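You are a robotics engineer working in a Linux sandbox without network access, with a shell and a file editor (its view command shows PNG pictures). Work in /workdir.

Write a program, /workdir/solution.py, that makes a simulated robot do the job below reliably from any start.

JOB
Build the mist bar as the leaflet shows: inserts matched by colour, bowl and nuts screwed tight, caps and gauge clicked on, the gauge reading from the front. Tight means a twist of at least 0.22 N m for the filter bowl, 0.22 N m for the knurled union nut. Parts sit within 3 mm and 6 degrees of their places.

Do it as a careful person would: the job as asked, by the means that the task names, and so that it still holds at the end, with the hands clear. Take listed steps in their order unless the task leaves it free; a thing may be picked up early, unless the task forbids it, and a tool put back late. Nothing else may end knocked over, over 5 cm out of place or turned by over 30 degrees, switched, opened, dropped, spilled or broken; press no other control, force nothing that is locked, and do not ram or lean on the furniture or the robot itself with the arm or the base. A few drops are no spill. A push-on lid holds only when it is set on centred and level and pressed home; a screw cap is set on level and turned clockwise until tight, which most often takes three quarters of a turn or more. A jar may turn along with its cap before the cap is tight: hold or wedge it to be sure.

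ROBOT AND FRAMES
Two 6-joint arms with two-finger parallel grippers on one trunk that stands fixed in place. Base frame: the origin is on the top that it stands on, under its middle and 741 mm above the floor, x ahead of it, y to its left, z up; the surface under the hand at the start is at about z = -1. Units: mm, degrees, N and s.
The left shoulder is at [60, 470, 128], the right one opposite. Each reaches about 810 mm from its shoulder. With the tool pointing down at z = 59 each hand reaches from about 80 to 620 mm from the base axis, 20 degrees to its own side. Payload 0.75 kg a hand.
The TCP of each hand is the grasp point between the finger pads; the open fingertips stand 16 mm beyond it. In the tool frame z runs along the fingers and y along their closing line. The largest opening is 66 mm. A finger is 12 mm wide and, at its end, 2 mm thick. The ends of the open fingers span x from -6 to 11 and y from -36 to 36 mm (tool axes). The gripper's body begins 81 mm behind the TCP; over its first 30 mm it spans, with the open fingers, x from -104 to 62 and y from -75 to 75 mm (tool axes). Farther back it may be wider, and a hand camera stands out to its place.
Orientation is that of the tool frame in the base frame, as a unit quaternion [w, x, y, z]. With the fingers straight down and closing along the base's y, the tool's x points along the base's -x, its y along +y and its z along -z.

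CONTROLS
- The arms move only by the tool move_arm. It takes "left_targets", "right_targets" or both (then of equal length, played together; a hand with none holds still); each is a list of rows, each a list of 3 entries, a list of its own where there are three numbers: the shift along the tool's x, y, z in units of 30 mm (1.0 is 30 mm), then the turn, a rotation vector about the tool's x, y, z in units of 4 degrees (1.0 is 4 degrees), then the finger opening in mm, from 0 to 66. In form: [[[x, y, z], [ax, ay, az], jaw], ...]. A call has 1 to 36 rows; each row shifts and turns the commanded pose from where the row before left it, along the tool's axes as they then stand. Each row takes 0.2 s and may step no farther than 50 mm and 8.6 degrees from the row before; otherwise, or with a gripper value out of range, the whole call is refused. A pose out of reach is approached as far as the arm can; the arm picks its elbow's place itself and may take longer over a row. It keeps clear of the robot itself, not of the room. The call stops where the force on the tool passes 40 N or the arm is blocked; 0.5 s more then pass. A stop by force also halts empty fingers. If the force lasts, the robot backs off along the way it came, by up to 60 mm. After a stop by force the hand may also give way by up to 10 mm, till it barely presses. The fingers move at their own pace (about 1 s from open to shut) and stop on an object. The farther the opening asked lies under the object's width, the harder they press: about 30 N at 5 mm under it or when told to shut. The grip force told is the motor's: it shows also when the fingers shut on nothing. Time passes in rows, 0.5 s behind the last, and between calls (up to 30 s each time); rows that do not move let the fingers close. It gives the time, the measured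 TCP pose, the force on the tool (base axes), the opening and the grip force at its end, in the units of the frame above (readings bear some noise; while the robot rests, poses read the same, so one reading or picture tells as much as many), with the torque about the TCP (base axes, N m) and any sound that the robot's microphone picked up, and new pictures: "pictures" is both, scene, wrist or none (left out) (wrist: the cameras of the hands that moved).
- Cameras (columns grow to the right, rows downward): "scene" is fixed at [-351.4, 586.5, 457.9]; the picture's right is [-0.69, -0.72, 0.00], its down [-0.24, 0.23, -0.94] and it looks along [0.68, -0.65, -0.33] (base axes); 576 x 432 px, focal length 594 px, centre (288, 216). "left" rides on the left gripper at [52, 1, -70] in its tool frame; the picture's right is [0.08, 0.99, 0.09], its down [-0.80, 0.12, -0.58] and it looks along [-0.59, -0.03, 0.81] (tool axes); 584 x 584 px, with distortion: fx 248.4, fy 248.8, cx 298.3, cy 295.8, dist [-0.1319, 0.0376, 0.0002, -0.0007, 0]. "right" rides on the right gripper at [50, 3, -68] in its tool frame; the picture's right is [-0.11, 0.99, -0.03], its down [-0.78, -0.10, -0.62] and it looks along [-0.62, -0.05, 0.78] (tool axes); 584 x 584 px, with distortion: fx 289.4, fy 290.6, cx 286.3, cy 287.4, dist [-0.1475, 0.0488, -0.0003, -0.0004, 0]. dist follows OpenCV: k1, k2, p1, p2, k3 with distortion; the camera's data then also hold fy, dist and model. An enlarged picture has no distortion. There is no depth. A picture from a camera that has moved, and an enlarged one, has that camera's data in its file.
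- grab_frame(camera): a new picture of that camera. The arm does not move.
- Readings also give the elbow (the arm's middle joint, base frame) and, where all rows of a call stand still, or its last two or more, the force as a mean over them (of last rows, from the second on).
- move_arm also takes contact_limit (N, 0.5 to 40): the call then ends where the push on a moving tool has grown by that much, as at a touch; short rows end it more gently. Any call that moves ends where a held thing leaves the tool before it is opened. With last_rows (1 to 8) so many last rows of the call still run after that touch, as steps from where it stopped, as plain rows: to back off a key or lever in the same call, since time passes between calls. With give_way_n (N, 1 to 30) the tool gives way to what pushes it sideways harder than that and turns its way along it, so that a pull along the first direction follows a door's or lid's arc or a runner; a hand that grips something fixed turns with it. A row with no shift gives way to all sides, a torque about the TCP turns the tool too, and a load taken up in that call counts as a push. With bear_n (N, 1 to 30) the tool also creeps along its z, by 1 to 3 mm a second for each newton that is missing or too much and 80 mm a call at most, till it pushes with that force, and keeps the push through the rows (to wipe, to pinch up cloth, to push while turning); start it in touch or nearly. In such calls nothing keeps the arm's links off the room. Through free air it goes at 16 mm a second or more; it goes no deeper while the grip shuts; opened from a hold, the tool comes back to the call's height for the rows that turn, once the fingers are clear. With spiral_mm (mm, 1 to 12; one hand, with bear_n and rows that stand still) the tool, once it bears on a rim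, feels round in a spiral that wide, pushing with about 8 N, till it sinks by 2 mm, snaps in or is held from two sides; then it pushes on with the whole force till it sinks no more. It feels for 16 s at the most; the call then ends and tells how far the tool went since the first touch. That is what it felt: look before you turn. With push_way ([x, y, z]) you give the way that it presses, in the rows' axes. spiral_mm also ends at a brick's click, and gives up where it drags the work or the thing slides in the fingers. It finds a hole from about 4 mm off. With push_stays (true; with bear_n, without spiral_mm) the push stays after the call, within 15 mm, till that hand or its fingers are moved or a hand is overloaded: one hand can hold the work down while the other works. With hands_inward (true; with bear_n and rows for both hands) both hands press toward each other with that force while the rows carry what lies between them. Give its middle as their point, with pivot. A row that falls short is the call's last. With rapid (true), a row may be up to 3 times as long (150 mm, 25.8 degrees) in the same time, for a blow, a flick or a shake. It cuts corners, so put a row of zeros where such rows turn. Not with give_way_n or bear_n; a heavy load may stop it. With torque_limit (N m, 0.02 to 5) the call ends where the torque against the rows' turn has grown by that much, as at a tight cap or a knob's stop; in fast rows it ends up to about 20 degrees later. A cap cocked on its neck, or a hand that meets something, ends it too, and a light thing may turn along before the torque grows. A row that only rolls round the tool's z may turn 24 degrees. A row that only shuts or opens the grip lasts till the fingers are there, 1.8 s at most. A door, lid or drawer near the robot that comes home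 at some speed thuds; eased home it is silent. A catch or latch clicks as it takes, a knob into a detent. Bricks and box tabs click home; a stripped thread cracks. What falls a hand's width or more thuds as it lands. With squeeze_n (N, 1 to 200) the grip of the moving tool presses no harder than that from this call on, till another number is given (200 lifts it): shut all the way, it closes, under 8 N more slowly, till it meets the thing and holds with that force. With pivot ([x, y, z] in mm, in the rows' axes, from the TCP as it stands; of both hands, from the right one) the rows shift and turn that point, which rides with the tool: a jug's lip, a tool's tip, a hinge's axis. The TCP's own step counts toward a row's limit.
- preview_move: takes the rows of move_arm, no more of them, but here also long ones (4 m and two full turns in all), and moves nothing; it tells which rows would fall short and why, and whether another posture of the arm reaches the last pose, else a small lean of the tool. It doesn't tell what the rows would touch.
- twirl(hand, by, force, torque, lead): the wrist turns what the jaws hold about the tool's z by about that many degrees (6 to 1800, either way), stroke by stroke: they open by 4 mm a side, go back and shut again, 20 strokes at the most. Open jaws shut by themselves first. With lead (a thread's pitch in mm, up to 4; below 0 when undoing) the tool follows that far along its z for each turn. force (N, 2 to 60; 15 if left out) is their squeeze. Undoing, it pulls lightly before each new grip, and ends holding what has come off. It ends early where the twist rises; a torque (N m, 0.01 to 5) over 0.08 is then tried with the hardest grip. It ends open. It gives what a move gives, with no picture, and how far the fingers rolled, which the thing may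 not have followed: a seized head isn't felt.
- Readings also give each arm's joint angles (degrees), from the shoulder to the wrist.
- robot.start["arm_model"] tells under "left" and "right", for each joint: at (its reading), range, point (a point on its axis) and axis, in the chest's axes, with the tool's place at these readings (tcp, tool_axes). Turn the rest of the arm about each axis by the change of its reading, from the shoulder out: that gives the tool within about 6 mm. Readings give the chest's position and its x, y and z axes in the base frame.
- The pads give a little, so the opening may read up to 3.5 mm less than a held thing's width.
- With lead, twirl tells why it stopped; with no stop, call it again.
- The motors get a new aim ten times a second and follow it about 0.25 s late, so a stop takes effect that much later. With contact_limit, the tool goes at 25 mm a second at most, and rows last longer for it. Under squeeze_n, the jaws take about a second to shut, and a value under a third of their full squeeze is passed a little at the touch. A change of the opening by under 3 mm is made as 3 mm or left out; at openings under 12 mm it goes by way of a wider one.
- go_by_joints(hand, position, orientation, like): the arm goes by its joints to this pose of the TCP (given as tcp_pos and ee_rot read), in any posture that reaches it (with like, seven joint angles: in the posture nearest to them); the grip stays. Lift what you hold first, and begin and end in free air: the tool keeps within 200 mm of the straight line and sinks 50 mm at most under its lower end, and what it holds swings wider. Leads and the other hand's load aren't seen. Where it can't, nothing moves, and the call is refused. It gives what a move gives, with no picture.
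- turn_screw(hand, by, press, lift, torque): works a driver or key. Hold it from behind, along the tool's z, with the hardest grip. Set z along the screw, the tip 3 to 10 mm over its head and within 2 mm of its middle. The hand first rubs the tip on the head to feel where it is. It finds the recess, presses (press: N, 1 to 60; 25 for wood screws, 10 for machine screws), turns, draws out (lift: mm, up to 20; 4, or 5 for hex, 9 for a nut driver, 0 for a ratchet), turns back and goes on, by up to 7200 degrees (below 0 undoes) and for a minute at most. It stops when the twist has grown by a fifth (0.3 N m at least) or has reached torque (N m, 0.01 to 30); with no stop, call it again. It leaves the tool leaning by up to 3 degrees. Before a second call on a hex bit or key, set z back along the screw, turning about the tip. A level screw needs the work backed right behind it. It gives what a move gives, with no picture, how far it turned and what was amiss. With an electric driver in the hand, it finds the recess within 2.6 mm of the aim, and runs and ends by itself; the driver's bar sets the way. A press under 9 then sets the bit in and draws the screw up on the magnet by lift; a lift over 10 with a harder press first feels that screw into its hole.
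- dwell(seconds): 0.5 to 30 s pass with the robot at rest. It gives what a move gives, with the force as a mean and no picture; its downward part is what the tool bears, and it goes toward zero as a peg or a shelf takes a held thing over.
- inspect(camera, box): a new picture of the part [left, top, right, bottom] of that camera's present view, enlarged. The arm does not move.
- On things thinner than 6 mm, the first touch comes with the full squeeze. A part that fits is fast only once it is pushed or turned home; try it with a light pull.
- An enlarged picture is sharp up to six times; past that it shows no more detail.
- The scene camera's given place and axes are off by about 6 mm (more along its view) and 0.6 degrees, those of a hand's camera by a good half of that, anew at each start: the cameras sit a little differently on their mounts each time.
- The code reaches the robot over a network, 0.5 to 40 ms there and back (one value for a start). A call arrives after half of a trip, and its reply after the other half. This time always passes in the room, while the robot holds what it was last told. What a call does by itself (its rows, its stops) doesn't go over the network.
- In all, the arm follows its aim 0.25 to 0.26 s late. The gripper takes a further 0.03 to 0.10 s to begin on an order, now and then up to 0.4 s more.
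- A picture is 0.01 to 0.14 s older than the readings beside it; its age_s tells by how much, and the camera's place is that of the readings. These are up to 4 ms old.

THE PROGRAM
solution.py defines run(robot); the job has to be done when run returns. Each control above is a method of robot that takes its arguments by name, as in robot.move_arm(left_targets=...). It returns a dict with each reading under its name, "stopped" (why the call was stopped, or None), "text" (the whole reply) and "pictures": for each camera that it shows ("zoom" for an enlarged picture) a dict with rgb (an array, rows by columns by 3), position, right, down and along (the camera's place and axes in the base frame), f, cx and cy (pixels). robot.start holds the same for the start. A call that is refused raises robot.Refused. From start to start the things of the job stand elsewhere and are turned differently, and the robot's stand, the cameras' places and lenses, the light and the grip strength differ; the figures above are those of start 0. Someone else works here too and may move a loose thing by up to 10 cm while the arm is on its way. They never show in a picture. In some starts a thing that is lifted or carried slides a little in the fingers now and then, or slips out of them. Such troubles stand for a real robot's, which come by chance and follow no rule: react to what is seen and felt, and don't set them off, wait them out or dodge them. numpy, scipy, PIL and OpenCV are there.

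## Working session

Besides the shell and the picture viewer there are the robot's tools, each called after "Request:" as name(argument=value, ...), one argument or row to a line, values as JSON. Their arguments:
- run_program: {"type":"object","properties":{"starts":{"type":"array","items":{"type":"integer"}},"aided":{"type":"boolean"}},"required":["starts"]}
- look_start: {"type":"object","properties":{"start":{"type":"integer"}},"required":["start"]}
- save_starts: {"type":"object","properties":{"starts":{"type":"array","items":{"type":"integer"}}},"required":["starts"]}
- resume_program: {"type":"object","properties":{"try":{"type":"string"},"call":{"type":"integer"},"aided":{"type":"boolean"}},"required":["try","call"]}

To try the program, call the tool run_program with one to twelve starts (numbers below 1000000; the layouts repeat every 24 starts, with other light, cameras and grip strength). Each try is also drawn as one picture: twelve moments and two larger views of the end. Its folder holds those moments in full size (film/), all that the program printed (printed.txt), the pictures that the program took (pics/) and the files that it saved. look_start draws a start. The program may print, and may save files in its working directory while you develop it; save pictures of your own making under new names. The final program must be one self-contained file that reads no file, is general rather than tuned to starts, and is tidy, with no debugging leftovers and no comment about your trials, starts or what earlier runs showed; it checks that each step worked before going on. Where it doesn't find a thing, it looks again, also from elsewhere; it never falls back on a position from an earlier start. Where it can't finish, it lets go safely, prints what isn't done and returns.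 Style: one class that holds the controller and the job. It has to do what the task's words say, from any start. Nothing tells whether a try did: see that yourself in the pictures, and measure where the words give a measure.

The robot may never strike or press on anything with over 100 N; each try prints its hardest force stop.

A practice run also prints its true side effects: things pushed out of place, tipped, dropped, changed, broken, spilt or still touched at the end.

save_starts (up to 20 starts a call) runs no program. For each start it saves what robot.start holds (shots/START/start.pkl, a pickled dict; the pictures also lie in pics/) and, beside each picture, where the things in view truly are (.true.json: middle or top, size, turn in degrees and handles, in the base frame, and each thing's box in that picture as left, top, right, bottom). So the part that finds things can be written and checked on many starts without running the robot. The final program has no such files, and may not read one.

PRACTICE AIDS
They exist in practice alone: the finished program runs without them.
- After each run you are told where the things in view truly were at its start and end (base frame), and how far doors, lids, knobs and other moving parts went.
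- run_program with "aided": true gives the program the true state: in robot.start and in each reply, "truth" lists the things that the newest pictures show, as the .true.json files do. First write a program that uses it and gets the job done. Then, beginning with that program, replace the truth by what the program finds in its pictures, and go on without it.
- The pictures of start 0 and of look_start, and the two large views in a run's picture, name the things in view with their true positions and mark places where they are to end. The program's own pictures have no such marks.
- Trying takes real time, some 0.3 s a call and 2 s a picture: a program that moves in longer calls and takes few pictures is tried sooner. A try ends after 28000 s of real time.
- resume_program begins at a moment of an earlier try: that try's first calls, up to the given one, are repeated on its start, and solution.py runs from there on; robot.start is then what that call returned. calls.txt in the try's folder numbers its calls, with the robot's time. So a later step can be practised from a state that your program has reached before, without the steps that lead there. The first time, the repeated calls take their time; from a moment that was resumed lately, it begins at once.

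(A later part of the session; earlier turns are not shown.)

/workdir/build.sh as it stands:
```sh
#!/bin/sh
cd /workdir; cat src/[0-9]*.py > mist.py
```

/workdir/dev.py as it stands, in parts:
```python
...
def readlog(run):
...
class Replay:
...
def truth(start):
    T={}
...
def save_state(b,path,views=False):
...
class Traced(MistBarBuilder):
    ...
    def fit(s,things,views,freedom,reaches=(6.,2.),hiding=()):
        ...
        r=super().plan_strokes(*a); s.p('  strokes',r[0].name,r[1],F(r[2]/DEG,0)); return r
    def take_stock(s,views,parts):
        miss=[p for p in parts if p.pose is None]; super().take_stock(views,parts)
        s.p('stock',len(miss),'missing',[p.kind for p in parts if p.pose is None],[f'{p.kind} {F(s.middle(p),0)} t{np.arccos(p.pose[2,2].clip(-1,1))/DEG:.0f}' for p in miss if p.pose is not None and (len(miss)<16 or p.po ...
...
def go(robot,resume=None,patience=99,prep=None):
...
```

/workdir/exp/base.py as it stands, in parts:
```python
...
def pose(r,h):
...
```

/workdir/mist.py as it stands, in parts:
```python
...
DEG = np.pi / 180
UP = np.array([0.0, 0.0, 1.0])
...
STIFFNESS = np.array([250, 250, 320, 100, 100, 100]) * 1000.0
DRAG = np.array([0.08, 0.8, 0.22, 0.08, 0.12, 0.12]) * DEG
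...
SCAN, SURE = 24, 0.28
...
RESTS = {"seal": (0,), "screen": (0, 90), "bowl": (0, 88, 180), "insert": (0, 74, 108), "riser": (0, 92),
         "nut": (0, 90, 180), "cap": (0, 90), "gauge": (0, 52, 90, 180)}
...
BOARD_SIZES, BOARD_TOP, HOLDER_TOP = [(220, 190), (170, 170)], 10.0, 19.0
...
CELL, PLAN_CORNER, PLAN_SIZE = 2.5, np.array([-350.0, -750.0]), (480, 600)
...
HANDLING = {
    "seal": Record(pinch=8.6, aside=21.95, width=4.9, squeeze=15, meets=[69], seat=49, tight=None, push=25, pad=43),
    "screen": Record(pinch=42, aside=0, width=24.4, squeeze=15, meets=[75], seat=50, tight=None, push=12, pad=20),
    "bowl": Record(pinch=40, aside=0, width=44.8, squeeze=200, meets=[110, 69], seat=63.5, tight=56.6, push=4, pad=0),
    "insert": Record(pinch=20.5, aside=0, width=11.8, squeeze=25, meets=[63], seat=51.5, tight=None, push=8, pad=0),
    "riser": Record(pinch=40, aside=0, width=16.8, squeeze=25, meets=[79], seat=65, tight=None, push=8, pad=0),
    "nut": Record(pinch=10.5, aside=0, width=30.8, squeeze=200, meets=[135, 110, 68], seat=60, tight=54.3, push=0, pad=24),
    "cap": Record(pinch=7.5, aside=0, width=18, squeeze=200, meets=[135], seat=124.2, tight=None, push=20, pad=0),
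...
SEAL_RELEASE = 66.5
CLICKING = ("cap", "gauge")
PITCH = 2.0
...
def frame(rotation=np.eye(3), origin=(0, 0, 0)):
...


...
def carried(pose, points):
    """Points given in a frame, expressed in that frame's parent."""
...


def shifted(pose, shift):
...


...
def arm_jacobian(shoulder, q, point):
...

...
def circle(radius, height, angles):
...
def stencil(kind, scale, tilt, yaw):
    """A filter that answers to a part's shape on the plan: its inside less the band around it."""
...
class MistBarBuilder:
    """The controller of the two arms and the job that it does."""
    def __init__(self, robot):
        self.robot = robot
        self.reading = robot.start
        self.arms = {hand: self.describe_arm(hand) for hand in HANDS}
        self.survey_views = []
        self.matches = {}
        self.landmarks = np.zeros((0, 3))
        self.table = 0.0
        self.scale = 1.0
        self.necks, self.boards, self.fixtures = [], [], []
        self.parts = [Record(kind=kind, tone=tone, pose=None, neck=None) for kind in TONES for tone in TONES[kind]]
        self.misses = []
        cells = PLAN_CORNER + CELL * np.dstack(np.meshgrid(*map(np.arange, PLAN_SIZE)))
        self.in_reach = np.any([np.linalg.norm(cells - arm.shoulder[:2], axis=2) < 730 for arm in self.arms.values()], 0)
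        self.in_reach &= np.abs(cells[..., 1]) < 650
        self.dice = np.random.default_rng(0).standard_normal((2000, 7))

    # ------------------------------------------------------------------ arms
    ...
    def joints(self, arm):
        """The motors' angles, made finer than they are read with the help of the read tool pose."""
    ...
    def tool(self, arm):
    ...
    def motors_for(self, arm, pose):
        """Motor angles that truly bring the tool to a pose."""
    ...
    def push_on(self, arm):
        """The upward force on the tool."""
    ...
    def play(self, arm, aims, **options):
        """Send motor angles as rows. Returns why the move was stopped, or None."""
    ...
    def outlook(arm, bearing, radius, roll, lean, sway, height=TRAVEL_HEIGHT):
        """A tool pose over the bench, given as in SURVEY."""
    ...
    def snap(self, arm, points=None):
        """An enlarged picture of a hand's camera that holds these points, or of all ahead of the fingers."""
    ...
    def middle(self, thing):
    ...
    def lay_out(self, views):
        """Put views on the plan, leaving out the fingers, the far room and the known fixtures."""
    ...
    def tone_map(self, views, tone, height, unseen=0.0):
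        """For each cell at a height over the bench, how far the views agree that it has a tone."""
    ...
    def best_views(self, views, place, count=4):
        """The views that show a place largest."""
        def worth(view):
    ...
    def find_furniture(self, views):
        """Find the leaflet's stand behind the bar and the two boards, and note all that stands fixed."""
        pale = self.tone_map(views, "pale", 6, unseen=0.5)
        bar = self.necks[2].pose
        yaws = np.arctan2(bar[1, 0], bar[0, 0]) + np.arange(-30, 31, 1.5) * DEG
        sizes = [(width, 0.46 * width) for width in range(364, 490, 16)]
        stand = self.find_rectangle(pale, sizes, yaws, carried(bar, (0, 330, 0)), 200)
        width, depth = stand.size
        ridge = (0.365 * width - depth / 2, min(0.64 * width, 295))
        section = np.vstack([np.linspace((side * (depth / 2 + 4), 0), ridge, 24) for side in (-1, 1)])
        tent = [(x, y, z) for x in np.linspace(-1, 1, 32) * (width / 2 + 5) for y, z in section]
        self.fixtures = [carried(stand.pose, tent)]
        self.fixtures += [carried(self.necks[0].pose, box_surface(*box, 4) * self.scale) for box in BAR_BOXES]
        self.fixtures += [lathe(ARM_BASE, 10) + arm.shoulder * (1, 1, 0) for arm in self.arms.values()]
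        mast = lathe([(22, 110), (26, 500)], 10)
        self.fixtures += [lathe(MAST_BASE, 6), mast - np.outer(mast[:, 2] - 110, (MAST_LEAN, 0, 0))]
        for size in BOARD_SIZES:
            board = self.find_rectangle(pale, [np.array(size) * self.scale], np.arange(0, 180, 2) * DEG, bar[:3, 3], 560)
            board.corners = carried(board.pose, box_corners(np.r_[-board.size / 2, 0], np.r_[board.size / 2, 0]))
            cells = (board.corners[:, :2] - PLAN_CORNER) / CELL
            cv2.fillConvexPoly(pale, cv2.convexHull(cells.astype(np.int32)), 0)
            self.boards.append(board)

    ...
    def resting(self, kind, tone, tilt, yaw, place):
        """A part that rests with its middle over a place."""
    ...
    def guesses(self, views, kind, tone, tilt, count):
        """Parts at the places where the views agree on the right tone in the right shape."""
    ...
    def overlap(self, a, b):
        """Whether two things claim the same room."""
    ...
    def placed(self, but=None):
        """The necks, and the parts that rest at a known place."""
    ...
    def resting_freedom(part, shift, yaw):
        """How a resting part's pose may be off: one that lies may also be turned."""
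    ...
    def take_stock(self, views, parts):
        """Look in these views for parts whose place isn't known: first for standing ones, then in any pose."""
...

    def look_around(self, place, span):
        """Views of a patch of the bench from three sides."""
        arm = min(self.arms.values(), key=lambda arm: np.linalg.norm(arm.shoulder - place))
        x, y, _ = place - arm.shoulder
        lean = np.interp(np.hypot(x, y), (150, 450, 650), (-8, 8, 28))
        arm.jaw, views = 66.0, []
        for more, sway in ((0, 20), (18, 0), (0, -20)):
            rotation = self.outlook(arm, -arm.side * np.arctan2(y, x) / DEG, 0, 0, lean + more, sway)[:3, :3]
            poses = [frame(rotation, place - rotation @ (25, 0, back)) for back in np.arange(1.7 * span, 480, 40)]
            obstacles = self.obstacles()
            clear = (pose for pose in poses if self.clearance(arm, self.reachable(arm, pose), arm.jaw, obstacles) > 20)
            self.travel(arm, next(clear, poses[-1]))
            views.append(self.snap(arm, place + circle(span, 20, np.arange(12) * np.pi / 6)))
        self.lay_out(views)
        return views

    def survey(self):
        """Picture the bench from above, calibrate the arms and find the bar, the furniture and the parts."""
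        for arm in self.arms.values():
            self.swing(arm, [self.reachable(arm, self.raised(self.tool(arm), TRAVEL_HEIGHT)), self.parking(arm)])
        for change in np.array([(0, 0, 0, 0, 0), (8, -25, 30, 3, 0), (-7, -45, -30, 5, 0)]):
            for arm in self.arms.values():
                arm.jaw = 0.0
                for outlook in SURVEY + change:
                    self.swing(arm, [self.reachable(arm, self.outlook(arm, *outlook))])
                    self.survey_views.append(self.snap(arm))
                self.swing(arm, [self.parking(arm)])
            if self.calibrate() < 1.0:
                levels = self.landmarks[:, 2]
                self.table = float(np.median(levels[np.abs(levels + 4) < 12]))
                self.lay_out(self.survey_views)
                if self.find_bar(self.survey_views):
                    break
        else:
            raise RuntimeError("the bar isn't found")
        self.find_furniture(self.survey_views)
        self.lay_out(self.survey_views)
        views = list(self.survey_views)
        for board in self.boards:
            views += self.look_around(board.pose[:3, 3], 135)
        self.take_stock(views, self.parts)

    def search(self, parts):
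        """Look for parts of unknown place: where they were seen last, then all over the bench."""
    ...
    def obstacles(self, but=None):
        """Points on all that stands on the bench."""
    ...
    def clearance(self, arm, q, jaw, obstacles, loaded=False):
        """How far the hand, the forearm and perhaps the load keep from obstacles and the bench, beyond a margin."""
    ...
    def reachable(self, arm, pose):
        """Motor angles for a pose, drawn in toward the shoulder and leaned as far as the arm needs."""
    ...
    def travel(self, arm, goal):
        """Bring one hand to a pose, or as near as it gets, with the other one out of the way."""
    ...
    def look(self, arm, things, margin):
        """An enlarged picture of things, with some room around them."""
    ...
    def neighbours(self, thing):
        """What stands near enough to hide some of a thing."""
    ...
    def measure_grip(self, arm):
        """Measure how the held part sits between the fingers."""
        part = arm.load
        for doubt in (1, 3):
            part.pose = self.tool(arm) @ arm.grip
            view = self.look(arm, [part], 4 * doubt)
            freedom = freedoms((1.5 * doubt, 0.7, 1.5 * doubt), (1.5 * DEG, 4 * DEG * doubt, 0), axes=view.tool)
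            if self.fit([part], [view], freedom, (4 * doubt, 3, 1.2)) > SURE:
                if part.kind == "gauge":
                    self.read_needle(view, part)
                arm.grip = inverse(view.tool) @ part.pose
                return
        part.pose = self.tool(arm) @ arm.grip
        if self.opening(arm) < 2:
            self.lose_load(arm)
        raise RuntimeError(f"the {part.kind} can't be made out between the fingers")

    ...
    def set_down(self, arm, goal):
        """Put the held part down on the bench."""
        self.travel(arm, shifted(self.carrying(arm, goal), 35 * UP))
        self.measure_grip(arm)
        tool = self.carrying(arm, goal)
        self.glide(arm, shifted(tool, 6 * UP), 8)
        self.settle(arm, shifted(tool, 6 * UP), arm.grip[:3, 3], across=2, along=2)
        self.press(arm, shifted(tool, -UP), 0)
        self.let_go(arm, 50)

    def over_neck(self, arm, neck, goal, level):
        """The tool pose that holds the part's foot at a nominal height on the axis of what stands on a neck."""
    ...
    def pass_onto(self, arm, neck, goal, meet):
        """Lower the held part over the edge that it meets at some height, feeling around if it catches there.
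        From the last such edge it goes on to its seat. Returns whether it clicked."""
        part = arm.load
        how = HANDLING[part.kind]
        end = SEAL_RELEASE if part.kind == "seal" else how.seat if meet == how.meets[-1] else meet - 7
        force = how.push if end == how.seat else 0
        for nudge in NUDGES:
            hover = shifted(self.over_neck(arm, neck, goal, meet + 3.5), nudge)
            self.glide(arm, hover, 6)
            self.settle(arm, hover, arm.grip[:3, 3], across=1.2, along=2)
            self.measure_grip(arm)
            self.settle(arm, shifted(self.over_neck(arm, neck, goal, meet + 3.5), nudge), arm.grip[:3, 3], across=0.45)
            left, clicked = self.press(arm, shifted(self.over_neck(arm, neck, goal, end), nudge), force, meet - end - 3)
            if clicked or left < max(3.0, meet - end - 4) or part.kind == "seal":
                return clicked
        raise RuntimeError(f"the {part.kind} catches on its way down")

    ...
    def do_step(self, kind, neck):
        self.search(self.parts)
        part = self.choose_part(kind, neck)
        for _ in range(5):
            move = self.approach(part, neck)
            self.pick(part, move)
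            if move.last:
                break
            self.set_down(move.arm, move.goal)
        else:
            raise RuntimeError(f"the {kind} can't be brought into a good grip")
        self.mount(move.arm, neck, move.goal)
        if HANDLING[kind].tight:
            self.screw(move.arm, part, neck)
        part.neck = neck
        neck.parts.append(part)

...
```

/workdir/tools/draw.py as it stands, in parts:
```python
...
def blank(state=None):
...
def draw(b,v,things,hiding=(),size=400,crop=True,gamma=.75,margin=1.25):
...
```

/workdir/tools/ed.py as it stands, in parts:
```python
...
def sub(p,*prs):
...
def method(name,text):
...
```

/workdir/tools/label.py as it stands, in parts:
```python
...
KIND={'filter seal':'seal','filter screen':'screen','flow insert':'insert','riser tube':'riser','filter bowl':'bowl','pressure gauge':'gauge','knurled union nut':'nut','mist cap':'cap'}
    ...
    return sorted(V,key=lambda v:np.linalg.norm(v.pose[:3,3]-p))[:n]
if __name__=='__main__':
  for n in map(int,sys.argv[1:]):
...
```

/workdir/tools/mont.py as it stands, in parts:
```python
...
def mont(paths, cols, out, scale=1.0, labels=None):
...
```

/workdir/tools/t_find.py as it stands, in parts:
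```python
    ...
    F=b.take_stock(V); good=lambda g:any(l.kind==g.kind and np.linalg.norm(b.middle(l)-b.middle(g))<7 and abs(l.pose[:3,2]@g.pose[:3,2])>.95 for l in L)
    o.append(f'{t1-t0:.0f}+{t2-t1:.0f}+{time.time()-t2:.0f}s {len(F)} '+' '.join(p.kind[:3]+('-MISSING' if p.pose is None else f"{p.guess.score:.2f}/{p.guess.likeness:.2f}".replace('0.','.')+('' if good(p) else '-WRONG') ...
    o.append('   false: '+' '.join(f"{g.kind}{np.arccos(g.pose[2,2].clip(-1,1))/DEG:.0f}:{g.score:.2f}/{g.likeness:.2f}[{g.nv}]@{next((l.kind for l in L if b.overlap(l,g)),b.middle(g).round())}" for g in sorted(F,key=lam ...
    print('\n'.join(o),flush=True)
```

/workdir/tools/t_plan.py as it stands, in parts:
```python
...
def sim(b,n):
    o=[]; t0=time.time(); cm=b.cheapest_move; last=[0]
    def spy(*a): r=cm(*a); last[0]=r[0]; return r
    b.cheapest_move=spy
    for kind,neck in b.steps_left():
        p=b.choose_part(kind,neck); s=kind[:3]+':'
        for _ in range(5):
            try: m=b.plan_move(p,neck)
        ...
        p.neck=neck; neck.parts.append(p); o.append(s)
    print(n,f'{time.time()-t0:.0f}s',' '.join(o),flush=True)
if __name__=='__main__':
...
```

```bash
cd /workdir && cut -c1-190 runs/031_start0/out.txt | awk '/STEP insert 3/{s=1} /STEP riser 2/{s=0} /STEP riser 3/{s=1} /STEP nut/{s=0} !s'
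```

```text
61 stock 16 missing [] ['bowl 302,354,32 t93']
61 survey scale 0.999 table -0.7 necks 273.7,89.0,0.8 275.7,-163.2,0.8 ['blue', 'red', 'green'] 107s
61 STEP seal 0 107s
61   plan left 0  1s
63   locate seal 0.67 d 0.1,0.0,-0.5 r 0.0,0.0 at 218.1,323.4,19.3
68   shut -0.8 15.2
70   grip seal 0.62 d -0.8,1.0,0.1 r -0.6,-0.3 at 216.7,324.2,59.7
72   neck filter 0.50 d 0.5,0.2,0.7 r 0.0,0.0 at 273.6,89.5,0.0
73   grip seal 0.58 d 0.0,-0.1,-0.2 r -0.0,0.1 at 295.7,63.6,95.4
78   grip seal 0.62 d -0.0,0.1,0.0 r -0.0,0.3 at 274.4,90.2,74.4
84   press 5.4/1 2.6/4 1.9/4 1.4/4 1.1/-2 xy -0.4,-0.4
88   fitted seal 0.64 d -0.0,0.4,-0.2 r -0.2,-0.1 at 273.5,89.4,67.7
109   press 23.3/2 22.8/3 18.6/4 17.8/10 17.1/11 14.6/14 12.7/16 12.4/15 7.2/13 3.5/18 -0.1/20 -0.1/24 -0.0/25 -0.0/27 -0.0/31 0.1/31 0.1/32 -0.1/2 xy 0.2,0.3
112   fitted seal 0.64 d -0.4,0.3,0.3 r 0.7,-0.3 at 273.9,89.1,48.7
112 STEP screen 0 162s
112   plan left 0  0s
114   locate screen 0.46 d 1.0,0.6,0.1 r 0.0,0.0 at 431.9,162.7,-0.0
122   unsettled reach_down 0.8,-0.2,1.8 -0.3,-0.2,-0.1 F -6,4,-3
123   shut -1.2 13.6
125   grip screen 0.44 d -0.2,0.2,0.3 r 0.2,-0.1 at 431.0,164.2,41.4
127   neck filter 0.52 d -0.0,-0.1,-0.8 r 0.0,0.0 at 273.5,89.5,0.8
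128   grip screen 0.40 d -0.0,0.0,-0.3 r -0.2,0.0 at 294.3,64.4,87.0
133   grip screen 0.44 d 0.9,0.2,-0.2 r -0.1,-0.5 at 272.5,91.0,78.0
155   press 27.9/-3 27.2/4 21.6/1 17.2/6 15.3/7 13.4/8 11.9/7 9.6/7 8.5/7 6.3/6 4.2/7 2.8/7 0.5/6 0.4/6 -1.1/11 -1.1/9 -1.3/12 -1.4/-0 xy -0.1,0.0
159   fitted screen 0.47 d 0.5,0.1,-0.6 r -0.1,1.7 at 272.6,90.9,50.0
159 STEP bowl 0 200s
159   plan left -38 392,348,-1 12s
161   locate bowl 0.14 d 7.4,-4.3,-3.1 r -1.9,7.4 at 312.7,375.1,26.1
161   locate bowl 0.13 d 0.6,2.8,-1.7 r -5.6,2.0 at 292.4,324.6,35.7
161 SETBACK RuntimeError("the bowl isn't where it was seen")
162 STEP bowl 0 222s
168 stock 1 missing [] ['bowl 288,301,33 t92']
168   plan left -38 392,336,-1 12s
170   locate bowl 0.62 d 0.2,0.4,0.5 r -0.2,-0.7 at 294.1,330.6,34.2
170   locate bowl 0.25 d -1.6,0.0,-4.0 r 0.2,-4.1 at 281.2,269.6,35.8
174   shut -1.8 30.3
176   grip bowl 0.60 d -0.0,0.3,-0.4 r -0.4,0.5 at 291.6,331.4,77.0
178   grip bowl 0.58 d 0.1,-0.5,-0.3 r 1.1,-0.2 at 391.1,334.0,37.7
184   press 8.0/1 4.8/1 2.8/2 1.3/6 1.2/9 1.1/1 xy 0.6,0.0
186   plan left 0  0s
188   locate bowl 0.59 d 0.5,0.6,0.1 r 0.0,0.0 at 392.4,336.6,-0.7
188   locate bowl 0.17 d -1.4,-0.2,3.3 r 0.0,0.0 at 393.9,335.4,56.1
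192   shut -1.8 29.8
194   grip bowl 0.54 d -0.0,-0.0,0.0 r 0.1,-0.3 at 391.3,336.9,43.3
196   neck filter 0.34 d 0.3,0.2,0.5 r 0.0,0.0 at 273.4,89.8,0.2
197   grip bowl 0.54 d 0.1,0.3,0.4 r -0.2,0.1 at 295.5,61.4,138.6
200   grip bowl 0.54 d 0.0,-0.0,0.2 r -0.0,0.1 at 272.9,90.0,114.3
214   press 10.3/0 10.0/3 7.8/2 6.1/5 4.8/4 3.0/4 1.2/4 -0.6/4 -0.6/2 -0.6/0 xy -0.5,-0.1
220   grip bowl 0.55 d 0.1,0.1,0.1 r -0.2,0.1 at 273.5,90.3,71.9
225   press 8.3/-5 5.4/3 4.7/3 -0.4/2 -0.4/15 -0.4/4 xy -0.1,-0.3
229   fitted bowl 0.55 d -0.3,0.2,0.0 r -0.1,-0.3 at 273.8,89.5,63.2
229   strokes left 0 150,-90
254   unsettled screw 0.4,-0.8,2.3 -0.2,-0.2,0.0 F 6,-10,0
262   ! stopped in row 35 (left hand): the torque grew by the amount asked; the commanded pose is  None
265   tighten 0/-0.07 0/0.14 0/0.52 0/-0.09 o 42.4
269   fitted bowl 0.55 d -0.1,1.1,1.7 r 0.0,-0.1 at 273.3,88.8,56.2
269 STEP insert 2 377s
269   plan right 0  0s
272   locate insert 0.61 d -0.0,-0.3,-0.3 r 0.0,0.0 at 200.3,-337.7,9.6
272   locate insert 0.38 d -0.5,-0.3,3.1 r 0.0,0.0 at 200.5,-337.4,34.1
281   shut -1.3 21.3
283   grip insert 0.60 d -0.5,-0.8,0.6 r -0.2,-0.7 at 199.9,-340.0,52.3
285   neck port 0.55 d -0.9,0.3,0.7 r 0.0,0.0 at 274.8,-39.4,0.1
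286   grip insert 0.58 d -0.0,-0.0,0.1 r 0.0,0.1 at 291.8,-10.8,85.9
290   grip insert 0.58 d 0.2,0.1,-0.2 r -0.0,0.0 at 274.6,-40.0,67.0
300   press 14.8/-1 13.4/3 12.4/3 12.4/3 8.6/3 4.5/4 0.7/4 0.2/12 -0.4/14 -0.5/2 xy -0.1,0.2
304   fitted insert 0.61 d 0.3,-0.2,-0.5 r 0.1,-0.4 at 274.9,-39.4,51.5
374 STEP riser 2 461s
374   plan right 0  0s
376   locate riser 0.60 d -0.4,0.2,0.0 r 0.0,0.0 at 158.6,-37.0,-0.2
376   locate riser 0.29 d 0.1,0.3,5.6 r 0.0,0.0 at 158.5,-37.4,64.2
384   shut -1.1 23.7
386   grip riser 0.52 d -0.1,-0.7,0.7 r -0.2,0.1 at 158.6,-38.2,41.7
388   neck port 0.41 d 0.0,0.0,-0.5 r 0.0,0.0 at 274.8,-39.4,0.5
389   grip riser 0.47 d 0.1,0.2,0.1 r -0.0,-0.0 at 288.0,-7.5,108.9
393   grip riser 0.50 d 0.2,-0.1,-0.4 r 0.1,-0.1 at 275.2,-38.7,84.7
404   press 16.6/3 14.6/3 12.3/3 10.1/3 6.2/4 2.2/4 0.1/4 -0.1/4 -0.6/15 -0.6/11 -0.7/5 xy 0.1,-0.3
408   fitted riser 0.61 d 0.2,-0.1,-0.5 r -0.1,0.2 at 274.8,-39.9,65.2
478 STEP nut 2 562s
478   plan right 0  0s
480   locate nut 0.49 d 0.7,-0.1,-0.7 r 0.0,0.0 at 347.4,-242.9,9.4
480   locate nut 0.20 d 2.4,0.2,-4.6 r 0.0,0.0 at 345.9,-243.9,33.3
487   shut -0.3 29.9
489   grip nut 0.46 d -0.2,-0.7,0.5 r 0.2,0.2 at 346.1,-244.4,52.7
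491   neck port 0.45 d 0.0,0.1,-0.3 r 0.0,0.0 at 274.7,-39.4,0.8
491   neck riser 0.54 d 0.0,0.0,0.0 r 0.0,0.0 at 274.8,-39.9,65.5
492   grip nut 0.45 d -0.0,0.1,0.2 r 0.0,-0.3 at 295.7,-12.0,160.3
497   grip nut 0.45 d 0.3,0.1,0.1 r -0.1,0.1 at 274.7,-41.0,139.2
510   press 11.1/0 7.7/4 4.7/4 4.0/3 3.9/-1 xy -0.2,0.5
513   grip nut 0.45 d -0.3,-0.4,-0.1 r 0.2,-0.3 at 275.3,-39.5,139.3
518   press 10.4/-3 9.8/-1 7.5/2 6.2/3 6.1/3 6.6/-5 xy -0.8,0.2
523   grip nut 0.45 d 0.3,0.1,-0.1 r -0.2,0.2 at 275.4,-40.0,139.4
530   press 10.7/5 8.4/4 6.6/3 3.3/4 0.7/5 -0.4/4 -0.5/5 -0.9/-4 xy -0.6,-0.1
533   grip nut 0.40 d 0.1,-0.1,-0.1 r 0.1,0.2 at 274.2,-40.4,113.9
541   press 9.2/0 5.3/2 4.1/3 2.8/2 2.3/2 1.1/3 xy 0.3,-1.3
543   grip nut 0.20 d 0.1,0.1,-0.2 r 0.3,0.8 at 274.7,-40.0,74.4
544   grip nut 0.25 d -0.1,0.1,0.0 r 0.4,0.4 at 274.9,-39.8,74.1
544 SETBACK RuntimeError("the nut can't be made out between the fingers")
544 END 7 616s clock 762.2
```

```bash
cd /workdir && cat > tools/sum.py <<'E'
import sys,re,glob
import numpy as np
for run in [r for a in sys.argv[1:] for r in sorted(glob.glob(f'/workdir/runs/{a}' if '_' in a else f'/workdir/runs/{a}_*'))]:
    L=open(run+'/out.txt').read().splitlines(); o=[]; prev=None; steps=[]
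    for l in L:
        w=l.split(); n,k=w[0],w[1]
        if k=='STEP': steps.append([w[2][:3]+w[3],int(n),0]); continue
        cur=steps[-1][0] if steps else ''
        if k=='press': steps[-1][2]+=1
        elif k in('locate','grip','neck','fitted'):
            if k=='locate' and prev==(n,k): continue
            d=np.array(w[5].split(','),float); r=np.array(w[7].split(','),float)
            if float(w[3])<.3 or abs(d).max()>2.5 or abs(r).max()>3: o.append(f'{n} {k} {w[2][:3]} {w[3]} d{w[5]} r{w[7]}')
        elif k=='unsettled':
            if np.abs(np.array(w[3].split(','),float)/(1,1,2)).max()>1.3: o.append(f'{n} uns {w[2]} {w[3]}')
        elif k=='tighten': o.append(f'{n} T {cur} '+' '.join(w[2:][-4:-3]))
        elif k=='!':
            if 'torque grew' not in l: o.append(f'{n} '+('snap' if l.endswith('None snap') else ' '.join(w[2:])[:90]))
        elif k=='SETBACK': o.append(f'\n   {n} SETBACK {cur} '+l.split('(',1)[1][:90])
        elif k=='stock': o.append(l[:150].replace("missing [] ",""))
        elif k=='survey': o.append('scale '+w[3])
        elif k=='END': o.append(l)
        prev=(n,k)
    print('==',run.split('/')[-1],' '.join(f'{s}@{n}'+(f'x{p}' if p>dict(sea=2,bow=3,nut=3).get(s[:3],1) else '') for s,n,p in steps)); print('  ','; '.join(o))
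E
python3 tools/sum.py 031_start15; grep press runs/031_start15/out.txt | cut -c1-150 | head -14
```

```text
== 031_start15 sea0@61 scr0@129 bow0@171x7 ins2@318 ins3@361 ins4@401 ris2@439x3 ris3@501 ris4@533 nut2@567x5 nut2@669
   61 stock 16 missing ['cap', 'cap'] []; scale 1.013; 68 stock 2 ['cap 355,349,12 t79', 'cap 282,344,19 t86']; 314 T bow0 0/0.65; 658 grip nut 0.24 d0.4,0.3,-0.5 r-0.6,1.2; 659 grip nut 0.27 d0.1,0.4,-0.4 r-0.6,0.9; 
   659 SETBACK nut2 "the nut can't be made out between the fingers"); 709 grip nut 0.21 d-0.1,-0.3,0.1 r-0.9,1.6; 710 grip nut 0.26 d0.2,-0.3,0.1 r0.2,0.2; 
   710 SETBACK nut2 "the nut can't be made out between the fingers"); 710 END 7 731s clock 854.8
97   press 6.4/-4 5.4/3 3.7/1 2.7/4 1.1/5 1.0/4 0.7/1 xy 1.2,0.2
126   press 23.5/4 22.3/4 21.4/3 18.3/6 17.4/14 14.9/13 12.9/14 10.9/13 8.5/12 7.2/14 4.9/12 3.6/13 3.2/13 0.2/14 -0.4/22 -0.4/17 -0.4/22 -0.4/24 -0.3
167   press 28.1/-4 26.0/4 25.8/2 22.9/3 21.0/5 19.5/4 17.6/6 16.5/5 15.5/5 15.1/5 11.2/5 6.4/4 0.4/5 -1.5/14 -1.6/17 -1.6/19 -1.8/2 xy -0.2,-0.0
196   press 10.4/-4 7.6/2 6.7/4 5.1/3 3.7/3 3.7/3 2.1/1 xy -0.8,1.4
209   press 10.7/-1 10.9/4 9.1/4 8.3/3 8.1/-4 xy 0.5,-0.2
218   press 12.1/0 11.6/4 11.1/3 10.9/-2 xy 0.1,0.2
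229   press 11.3/-1 10.7/4 10.2/3 10.0/-3 xy -0.4,0.8
235   press 10.6/-2 10.1/2 9.7/3 9.5/-4 xy 0.0,-0.0
254   press 10.6/-4 10.0/4 7.9/3 4.4/3 2.3/4 1.0/3 -0.3/4 -1.1/3 -1.1/1 xy 0.6,0.4
267   press 8.2/-3 4.8/3 2.5/4 0.4/4 -1.2/0 -1.2/3 -1.9/10 -2.0/-4 xy -0.2,-0.6
357   press 14.3/3 11.0/3 10.9/9 9.7/-0 1.6/4 0.5/14 0.5/11 0.4/13 0.5/1 xy -0.1,-0.4
397   press 15.5/1 14.5/3 13.9/4 9.3/3 5.7/3 3.0/4 0.4/11 0.3/13 0.2/16 0.8/-4 xy 0.1,-0.2
435   press 14.9/-1 12.9/1 12.2/4 7.9/2 4.0/3 0.0/7 -0.0/5 -0.2/16 -0.1/-3 xy -0.1,-0.2
466   press 18.8/-4 17.7/1 17.5/2 13.0/4 12.5/3 12.6/-3 xy -0.8,-0.7
```

```bash
cd /workdir && cat > tools/pics.py <<'E'
import sys; sys.path.insert(0,'/workdir'); sys.path.insert(0,'/workdir/tools')
from dev import *
from mont import mont
run='/workdir/runs/'+sys.argv[1]; size=int(sys.argv[2]); L=readlog(run); off=0
if os.path.exists(run+'/out.txt') and 'survey' not in open(run+'/out.txt').read(): off=0
files={n:r['pictures']['zoom']['file'] for n,_,_,r in L if 'zoom' in r.get('pictures',{})}
ims=[];lab=[]
for a in sys.argv[3:]:
    lo,hi=(map(int,a.strip('f').split('-')) if '-' in a else [int(a.strip('f'))]*2)
    for n in range(lo,hi+1):
        for f in (sorted(glob.glob(f'{run}/fits/{n}_*.jpg')) if a.endswith('f') else [files[n]] if n in files else []):
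            im=cv2.imread(f); im=im if a.endswith('f') else im[::-1,::-1]; ims.append(cv2.resize(im,None,fx=size/max(im.shape),fy=size/max(im.shape),interpolation=cv2.INTER_AREA)); lab.append(str(n))
mont(ims,min(len(ims),max(1,1300//size)),'/workdir/viz/m.png',1,lab)
E
python3 tools/pics.py 031_start15 400 46-56
```

```text
(no output)
```

View /workdir/viz/m.png

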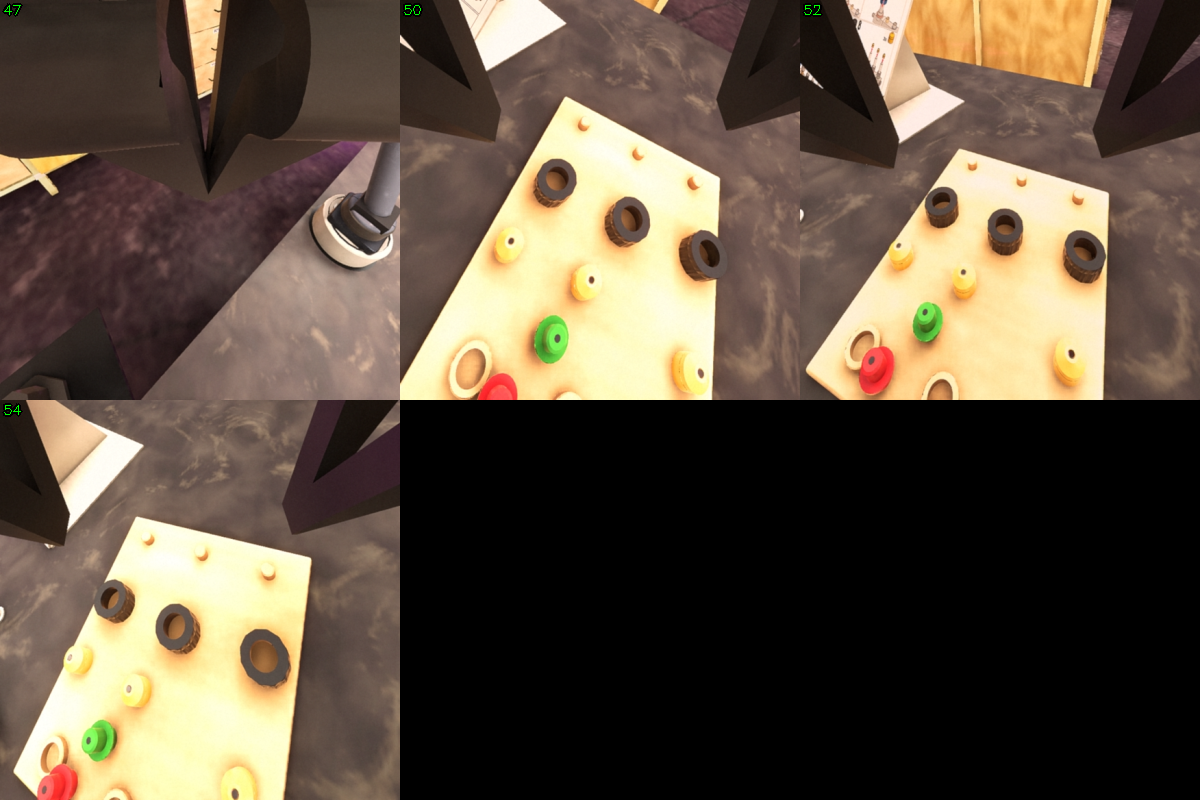

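```bash
cd /workdir && cat > tools/t_stock.py <<'E'
"""replay a run's survey up to take_stock, cache it, then test take_stock against truth"""
import sys; sys.path.insert(0,'/workdir/tools')
from label import *
def surveyed(run):
    f=f'/workdir/runs/{run}/survey.pkl'
    if not os.path.exists(f):
        b=MistBarBuilder(Replay('/workdir/runs/'+run)); b.take_stock=lambda v,p:setattr(b,'V',v); b.survey(); b.survey_views=[]
        for v in b.V: v.tones={}; v.codes=None
        save_state(b,f)
    return blank(f)
if __name__=='__main__':
  for run in sys.argv[1:]:
    b=surveyed(run); n=int(run.split('start')[1]); T=[t for t in truth(n) if t['name'] in KIND]; G=[]; f=b.fit; t0=time.time()
    def spy(th,*a): th[0].score=f(th,*a); G.append(th[0]); return th[0].score
    b.fit=spy; b.take_stock(b.V,b.parts)
    good=lambda g:any(KIND[t['name']]==g.kind and np.linalg.norm((b.middle(g)-t['centre'])*(1,1,.3))<14 and abs(abs(g.pose[2,2])-abs(np.cos(t['tilt']*DEG)))<.4 for t in T)
    def s(g): return f'{g.score:.2f}/{g.likeness:.2f}'.replace('0.','.')
    print(run,f'{time.time()-t0:.0f}s',' '.join(p.kind[:3]+('-MISSING' if p.pose is None else s(next(g for g in G if g.pose is p.pose))+('' if good(p) else '-WRONG')) for p in b.parts))
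    print('    false:',' '.join(f"{g.kind}{np.arccos(g.pose[2,2].clip(-1,1))/DEG:.0f}:{s(g)}@{next((l.kind for l in b.placed() if b.overlap(l,g)),F(b.middle(g),0))}" for g in sorted(G,key=lambda g:-g.worth) if not good(g) and g.worth>.38)[:260],flush=True)
E
python3 tools/t_stock.py 031_start15 031_start0; python3 - <<'E'
import sys; sys.path.insert(0,'/workdir/tools')
from t_stock import *
b=surveyed('031_start15'); c=((b.boards[0].pose[:2,3]-PLAN_CORNER)/CELL).astype(int); cut=lambda m:m[c[1]-65:c[1]+65,c[0]-65:c[0]+65]
g=lambda m:cv2.cvtColor((np.clip(cut(m),0,1)*255).astype(np.uint8),cv2.COLOR_GRAY2BGR)
t=b.tone_map(b.V,'yellow',25); v=b.V[22]
mont([cut(v.plan)[...,::-1].copy(),g(v.tones['yellow'][...,0]/255),g(t),g(cv2.filter2D(t,-1,stencil('cap',1,0,0))*2)],4,'/workdir/viz/m.png',2.3)
print([(F(b.middle(x),0),round(float(x.likeness),2)) for x in b.guesses(b.V,'cap','yellow',0,10)])
E
```

```text
031_start15 16s sea.47/.63 scr.47/.75 bow.51/.62 ins.38/.67 ins.38/.80 ins.46/.81 ris.55/.68 ris.49/.59 ris.48/.57 nut.66/.65 nut.65/.67 nut.61/.64 cap.33/.48 cap-MISSING cap-MISSING gau.52/.62
    false: cap91:.26/.54@202,315,10 cap96:.23/.55@493,-194,5 cap85:.22/.55@494,-194,4 gauge0:.28/.34@seal
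031_start0 14s sea.51/.51 scr.41/.76 bow.55/.77 ins.42/.80 ins.46/.81 ins.48/.90 ris.55/.61 ris.49/.71 ris.48/.65 nut.67/.73 nut.66/.67 nut.64/.72 cap.48/.72 cap.47/.70 cap.46/.69 gau.53/.88
    false: riser0:.24/.62@screen bowl74:.18/.77@bowl cap0:.22/.61@182,-355,3 bowl90:.16/.77@bowl
[('272,320,21', 0.56), ('235,320,21', 0.52), ('362,-355,21', 0.52), ('202,315,11', 0.51), ('-158,-600,11', 0.48), ('372,-270,21', 0.48), ('305,360,11', 0.48), ('-150,-582,21', 0.47), ('485,-198,11', 0.46), ('252,362,11', 0.45)]
```

View /workdir/viz/m.png

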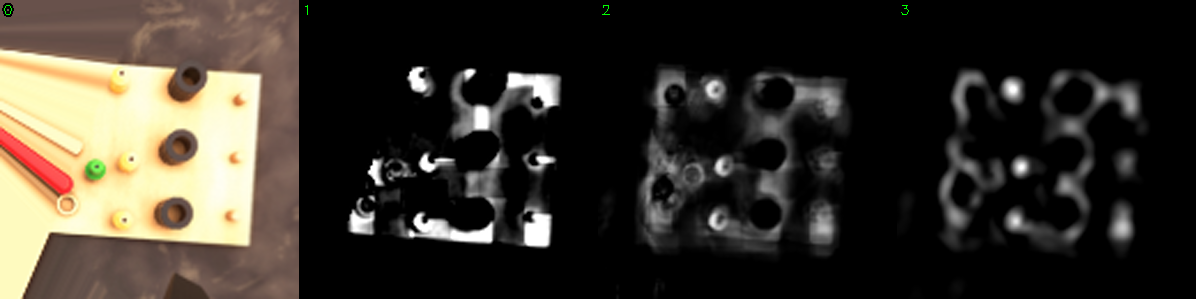

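```bash
cd /workdir && grep -E "locate (insert|nut)" runs/031_start15/out.txt | cut -c1-40 | uniq -w3 | tr '\n' ';'; python3 - <<'E'
import sys; sys.path.insert(0,'/workdir/tools')
from t_stock import *
b=surveyed('031_start15'); ims=[]
for p in ((362,-355),(372,-270),(366,-211)):
    g=b.resting('cap','yellow',0,0,np.r_[p,b.table+10]); V=b.best_views(b.V,b.middle(g)); sc=b.fit([g],V,b.resting_freedom(g,(4,4,4),.2),(8,4,2)); print(round(sc,2),g.pose[:3,3],[round(b.fit([Record(**vars(g))],[v],FR(.1,.1),(2,)),2) for v in V])
    ims+=[draw(b,v,[g],size=200,margin=2,gamma=1) for v in V[:2]]
import re
n=[l.split()[0] for l in open('runs/031_start15/out.txt') if re.search('locate (insert|nut)',l)][::2]
ims+=[cv2.resize(cv2.imread(f'runs/031_start15/fits/{k}_0.jpg'),(200,200)) for k in n[:4]+[658,659]]
mont(ims,6,'viz/m.png')
E
```

```text
321   locate insert 0.51 d 0.8,0.1,-0.6 ;363   locate insert 0.45 d 1.1,0.6,-1.4 ;403   locate insert 0.49 d 1.4,0.1,-0.7 ;569   locate nut 0.47 d 1.3,-0.0,-1.3 r ;671   locate nut 0.43 d 0.3,0.1,-0.3 r 0;0.31 [ 362.62 -354.29   10.27] [0.31, 0.23, 0.21, 0.49]
0.33 [ 372.19 -270.95    9.8 ] [0.33, 0.46, 0.33, 0.22]
0.36 [ 365.69 -212.09   10.5 ] [0.29, 0.37, 0.38, 0.43]
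```

View /workdir/viz/m.png

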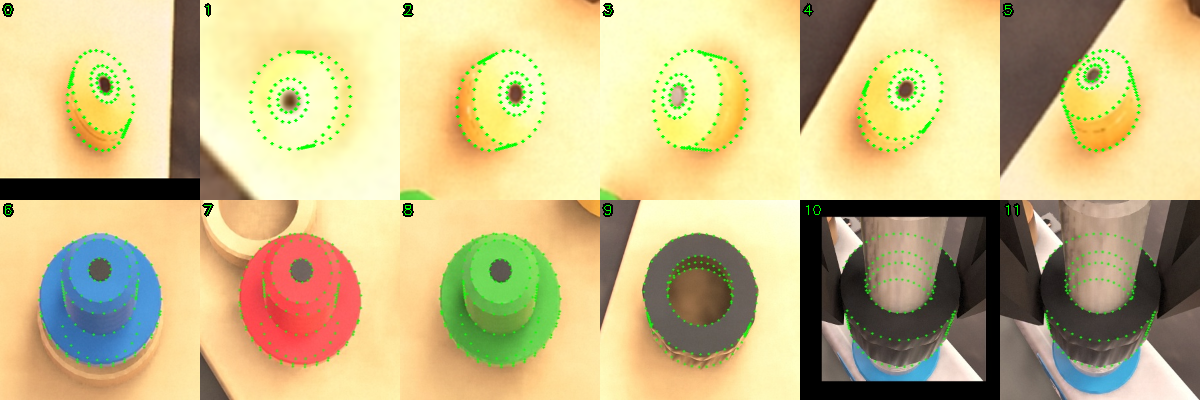

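```bash
cd /workdir && python3 - <<'E'
import sys; sys.path.insert(0,'/workdir/tools')
from ed import *
method('press','''
    def press(self, arm, goal, force, depth=np.inf, beyond=3.0):
        """Lower the tool to a pose or a little beyond it, pushing harder as it meets resistance: gently at first,
        and with up to a force over the last part of the way. Returns the way left and whether something clicked."""
        q = self.motors_for(arm, goal)
        give = arm_jacobian(arm.shoulder, q, goal[:3, 3])[2] / STIFFNESS
        downward = (self.motors_for(arm, shifted(goal, -3 * UP)) - q) / (0.08 * DEG)
        lead = np.clip(np.clip(arm.aim - self.joints(arm), -DRAG, DRAG) + DRAG * downward, -DRAG, DRAG)
        push, stalls, clicked, left = 0.0, 0, False, self.tool(arm)[2, 3] - goal[2, 3]
        for _ in range(40):
            lead += 0.4 * (self.motors_for(arm, shifted(goal, UP * left)) - self.joints(arm))
            aim = self.motors_for(arm, shifted(goal, UP * (left - np.clip(left + 1, 0, 3)))) + lead - give * push
            stopped = self.play(arm, [(arm.aim + aim) / 2, aim])
            clicked = "snap" in str(self.reading.get("heard"))
            before, left = left, self.tool(arm)[2, 3] - goal[2, 3]
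            stalls = stalls + 1 if before - left < 0.8 else 0
            most = force if left < depth else min(force, GENTLE)
            held_up = stalls >= 2 and (self.push_on(arm) > most + 4 or push > most + 10)
            if stopped or clicked or held_up or left < -beyond or self.push_on(arm) > 32:
                break
            push += (3 if most <= GENTLE else 4.5) if stalls else -min(push, 2.0) * (before - left > 4)
        self.play(arm, list(np.linspace(arm.aim, self.joints(arm), 3)))
        return left, clicked
''')
sub('07',('CLICKING =','GENTLE = 3\nCLICKING ='),('push=4, pad','push=3, pad'),('push=0, pad','push=3, pad'),('push=25, pad=43','push=20, pad=43'))
sub('80',('self.press(arm, shifted(tool, -UP), 0)','self.press(arm, tool, GENTLE)'),
('''        force = how.push if end == how.seat else 0
''','''        force, beyond = (how.push, 3.0) if end == how.seat else (GENTLE, -1.0)
'''),
('''            left, clicked = self.press(arm, shifted(self.over_neck(arm, neck, goal, end), nudge), force, meet - end - 3)
''','''            low = shifted(self.over_neck(arm, neck, goal, end), nudge)
            left, clicked = self.press(arm, low, force, meet - end - 3, beyond)
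'''),
('(4 * doubt, 3, 1.2)) > SURE','(4 * doubt, 3, 1.2), self.neighbours(part)) > SURE'))
method('take_stock','''
    def weigh(self, views, guess):
        """Fit a guess to the views and note how much it is worth."""
        best = self.best_views(views, self.middle(guess))
        score = self.fit([guess], best, self.resting_freedom(guess, (4, 4, 4), 0.2), (8, 4, 2))
        doubts = sum(np.linalg.norm(self.middle(guess) - place) < 15 for kind, place in self.misses if kind == guess.kind)
        guess.worth = score + 0.3 * guess.likeness - 0.08 * (doubts + (len(best) < 2)) - 0.04 * (guess.pose[2, 2] < 0.9)
        guess.views = best
        return guess

    def confirm(self, guess):
        """Whether a closer picture bears a doubtful guess out."""
        arm = self.point_at(self.middle(guess), 150, 0, 0)
        view = self.look(arm, [guess], 10)
        self.fit([guess], [view] + guess.views[:2], self.resting_freedom(guess, (3, 3, 3), 0.1), (6, 3))
        return self.fit([guess], [view], self.resting_freedom(guess, (1, 1, 1), 0.03), (3, 1.5), self.neighbours(guess)) > 0.36

    def take_stock(self, views):
        """Look in these views for the parts whose place isn't known: first for standing ones, then in any pose."""
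        def missing():
            return {(part.kind, part.tone): part for part in self.parts if part.pose is None}

        def vacant(guess):
            return not any(self.overlap(guess, thing) for thing in self.placed())

        found, looks = [], 10
        for tilts in (slice(1), slice(1, None)):
            found += [self.weigh(views, guess) for kind, tone in missing() for tilt in RESTS[kind][tilts]
                      for guess in self.guesses(views, kind, tone, tilt * DEG, 5 if tilt else 20 if kind == "cap" else 8)
                      if vacant(guess)]
            for guess in sorted(found, key=lambda guess: -guess.worth):
                part = missing().get((guess.kind, guess.tone))
                if part and vacant(guess) and guess.worth > (0.3 if tilts.start and looks else 0.58):
                    looks -= guess.worth <= 0.58
                    if guess.worth > 0.58 or self.confirm(guess):
                        part.pose = guess.pose
''')
method('look_around','''
    def point_at(self, place, distance, lean, sway):
        """Point the nearer hand at a place, from this distance or from as much farther as keeps it clear."""
        arm = min(self.arms.values(), key=lambda arm: np.linalg.norm(arm.shoulder - place))
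        x, y, _ = place - arm.shoulder
        lean += np.interp(np.hypot(x, y), (150, 450, 650), (-14, 0, 24))
        rotation = self.outlook(arm, -arm.side * np.arctan2(y, x) / DEG, 0, 0, lean, sway)[:3, :3]
        poses = [frame(rotation, place - rotation @ (10 - 0.15 * back, 0, back)) for back in np.arange(distance, 480, 40)]
        arm.jaw, obstacles = 66.0, self.obstacles()
        clear = (pose for pose in poses if self.clearance(arm, self.reachable(arm, pose), arm.jaw, obstacles) > 20)
        self.travel(arm, next(clear, poses[-1]))
        return arm

    def look_around(self, place, span):
        """Views of a patch of the bench from three sides."""
        rim = place + circle(span, 20, np.arange(12) * np.pi / 6)
        views = [self.snap(self.point_at(place, 1.8 * span, *slant), rim) for slant in ((0, 20), (18, 0), (0, -20))]
        self.lay_out(views)
        return views
''')
method('search','''
    def search(self, kind):
        """Look for missing parts of a kind: around where one was seen last, then all over the bench."""
        def missing():
            return any(part.kind == kind and part.pose is None for part in self.parts)

        last = [place * (1, 1, 0) for missed, place in self.misses if missed == kind][-1:]
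        ring = [place + offset for place in last for offset in circle(170, 0, np.arange(4) * np.pi / 2)]
        bench = [carried(self.necks[2].pose, (x, y, 0)) for x in (0, 220, 440, -220, -440) for y in (-130, 110)]
        for place, span in [(place, 135) for place in last] + [(place, 170) for place in ring + bench]:
            if missing():
                self.take_stock(self.look_around(place, span))
        if missing():
            raise RuntimeError(f"a {kind} isn't found")
''')
sub('60',('self.take_stock(views, self.parts)','self.take_stock(views)'),('for board in self.boards:\n            views','for board in self.boards[::-1]:\n            views'),
('''        for size in BOARD_SIZES:
''','''        cells = PLAN_CORNER + CELL * np.dstack(np.meshgrid(*map(np.arange, PLAN_SIZE)))
        self.in_reach = np.any([np.linalg.norm(cells - arm.shoulder[:2], axis=2) < 730 for arm in self.arms.values()], 0)
        self.in_reach &= np.linalg.norm(cells - bar[:2, 3], axis=2) < 640
        for size in BOARD_SIZES:
'''))
sub('30',('''        cells = PLAN_CORNER + CELL * np.dstack(np.meshgrid(*map(np.arange, PLAN_SIZE)))
        self.in_reach = np.any([np.linalg.norm(cells - arm.shoulder[:2], axis=2) < 730 for arm in self.arms.values()], 0)
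        self.in_reach &= np.abs(cells[..., 1]) < 650
''','''        self.in_reach = np.ones(PLAN_SIZE[::-1], bool)
'''))
sub('90',('self.search(self.parts)','self.search(kind)'))
sub('dev.py',('''def take_stock(s,views,parts):
        miss=[p for p in parts if p.pose is None]; super().take_stock(views,parts)''','''def take_stock(s,views):
        parts=s.parts; miss=[p for p in parts if p.pose is None]; super().take_stock(views)'''))
sub('tools/sum.py',("('locate','grip','neck','fitted'):","('locate','grip','neck','fitted','confirm'):"),("if float(w[3])<.3 or","if k=='confirm': o.append(f'{n} conf {w[2]} {w[3]}')\n            elif float(w[3])<.3 or"))
E
cat > solution.py <<'E'
import sys; sys.path.insert(0,'/workdir')
from dev import *
def run(robot): go(robot,('031_start0',478),patience=1)
E
```

```text
(no output)
```

Request:
resume_program(
  try="031_start0",
  call=478,
)

```text
start 0: the program ran to its end; ended at 878 s after 108 calls; force stops 1, the hardest at 53 N; side effects: mb riser1 is still touched; picture: runs/032_start0/film.png
truly, at the start (base frame, mm): filter seal middle [212.0, 324.0, 23.0], turned -161.0 degrees; filter screen middle [427.0, 164.0, 29.0], turned 101.0 degrees; flow insert middle [198.0, -338.0, 23.0], turned -68.0 degrees; riser tube middle [351.0, -60.0, 34.0], turned -122.0 degrees; flow insert middle [246.0, -218.0, 23.0], turned -67.0 degrees; riser tube middle [154.0, -38.0, 34.0], turned 45.0 degrees; flow insert middle [211.0, -279.0, 23.0], turned -130.0 degrees; riser tube middle [528.0, -279.0, 34.0], turned -95.0 degrees; filter bowl middle [295.0, 355.0, 33.0], turned -109.0 degrees; pressure gauge middle [319.0, 146.0, 18.0], turned -30.0 degrees; knurled union nut middle [346.0, -241.0,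 19.0], turned 122.0 degrees; mist cap middle [282.0, -235.0, 19.0], turned -11.0 degrees; knurled union nut middle [326.0, -311.0, 19.0], turned -35.0 degrees; mist cap middle [274.0, -293.0, 19.0], turned 137.0 degrees; knurled union nut middle [312.0, -372.0, 19.0], turned 91.0 degrees; mist cap middle [241.0, -348.0, 19.0], turned -161.0 degrees
truly, at the end (base frame, mm): filter seal middle [269.0, 90.0, 53.0], turned 174.0 degrees; riser tube middle [271.0, -101.0, 99.0], turned -90.0 degrees; flow insert middle [272.0, -101.0, 64.0], turned -60.0 degrees; riser tube middle [271.0, -39.0, 99.0], turned 19.0 degrees; flow insert middle [273.0, -163.0, 64.0], turned -124.0 degrees; riser tube middle [273.0, -162.0, 99.0], turned 50.0 degrees; filter bowl middle [269.0, 90.0, 86.0], turned -129.0 degrees; pressure gauge middle [319.0, 146.0, 18.0], turned -30.0 degrees; knurled union nut middle [271.0, -39.0, 63.0], turned 172.0 degrees; mist cap middle [282.0, -236.0, 19.0], turned -10.0 degrees; knurled union nut middle [325.0, -311.0, 19.0], turned -35.0 degrees; mist cap middle [273.0, -294.0, 19.0], turned 138.0 degrees; knurled union nut middle [312.0, -372.0, 19.0], turned 91.0 degrees; mist cap middle [241.0, -350.0, 19.0], turned -161.0 degrees; outlet parts board middle [293.0, -298.0, 9.0], turned -101.0 degrees; filter parts board middle [253.0, 284.0, 14.0], turned -90.0 degrees
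Setback: the nut didn't screw down tight
```

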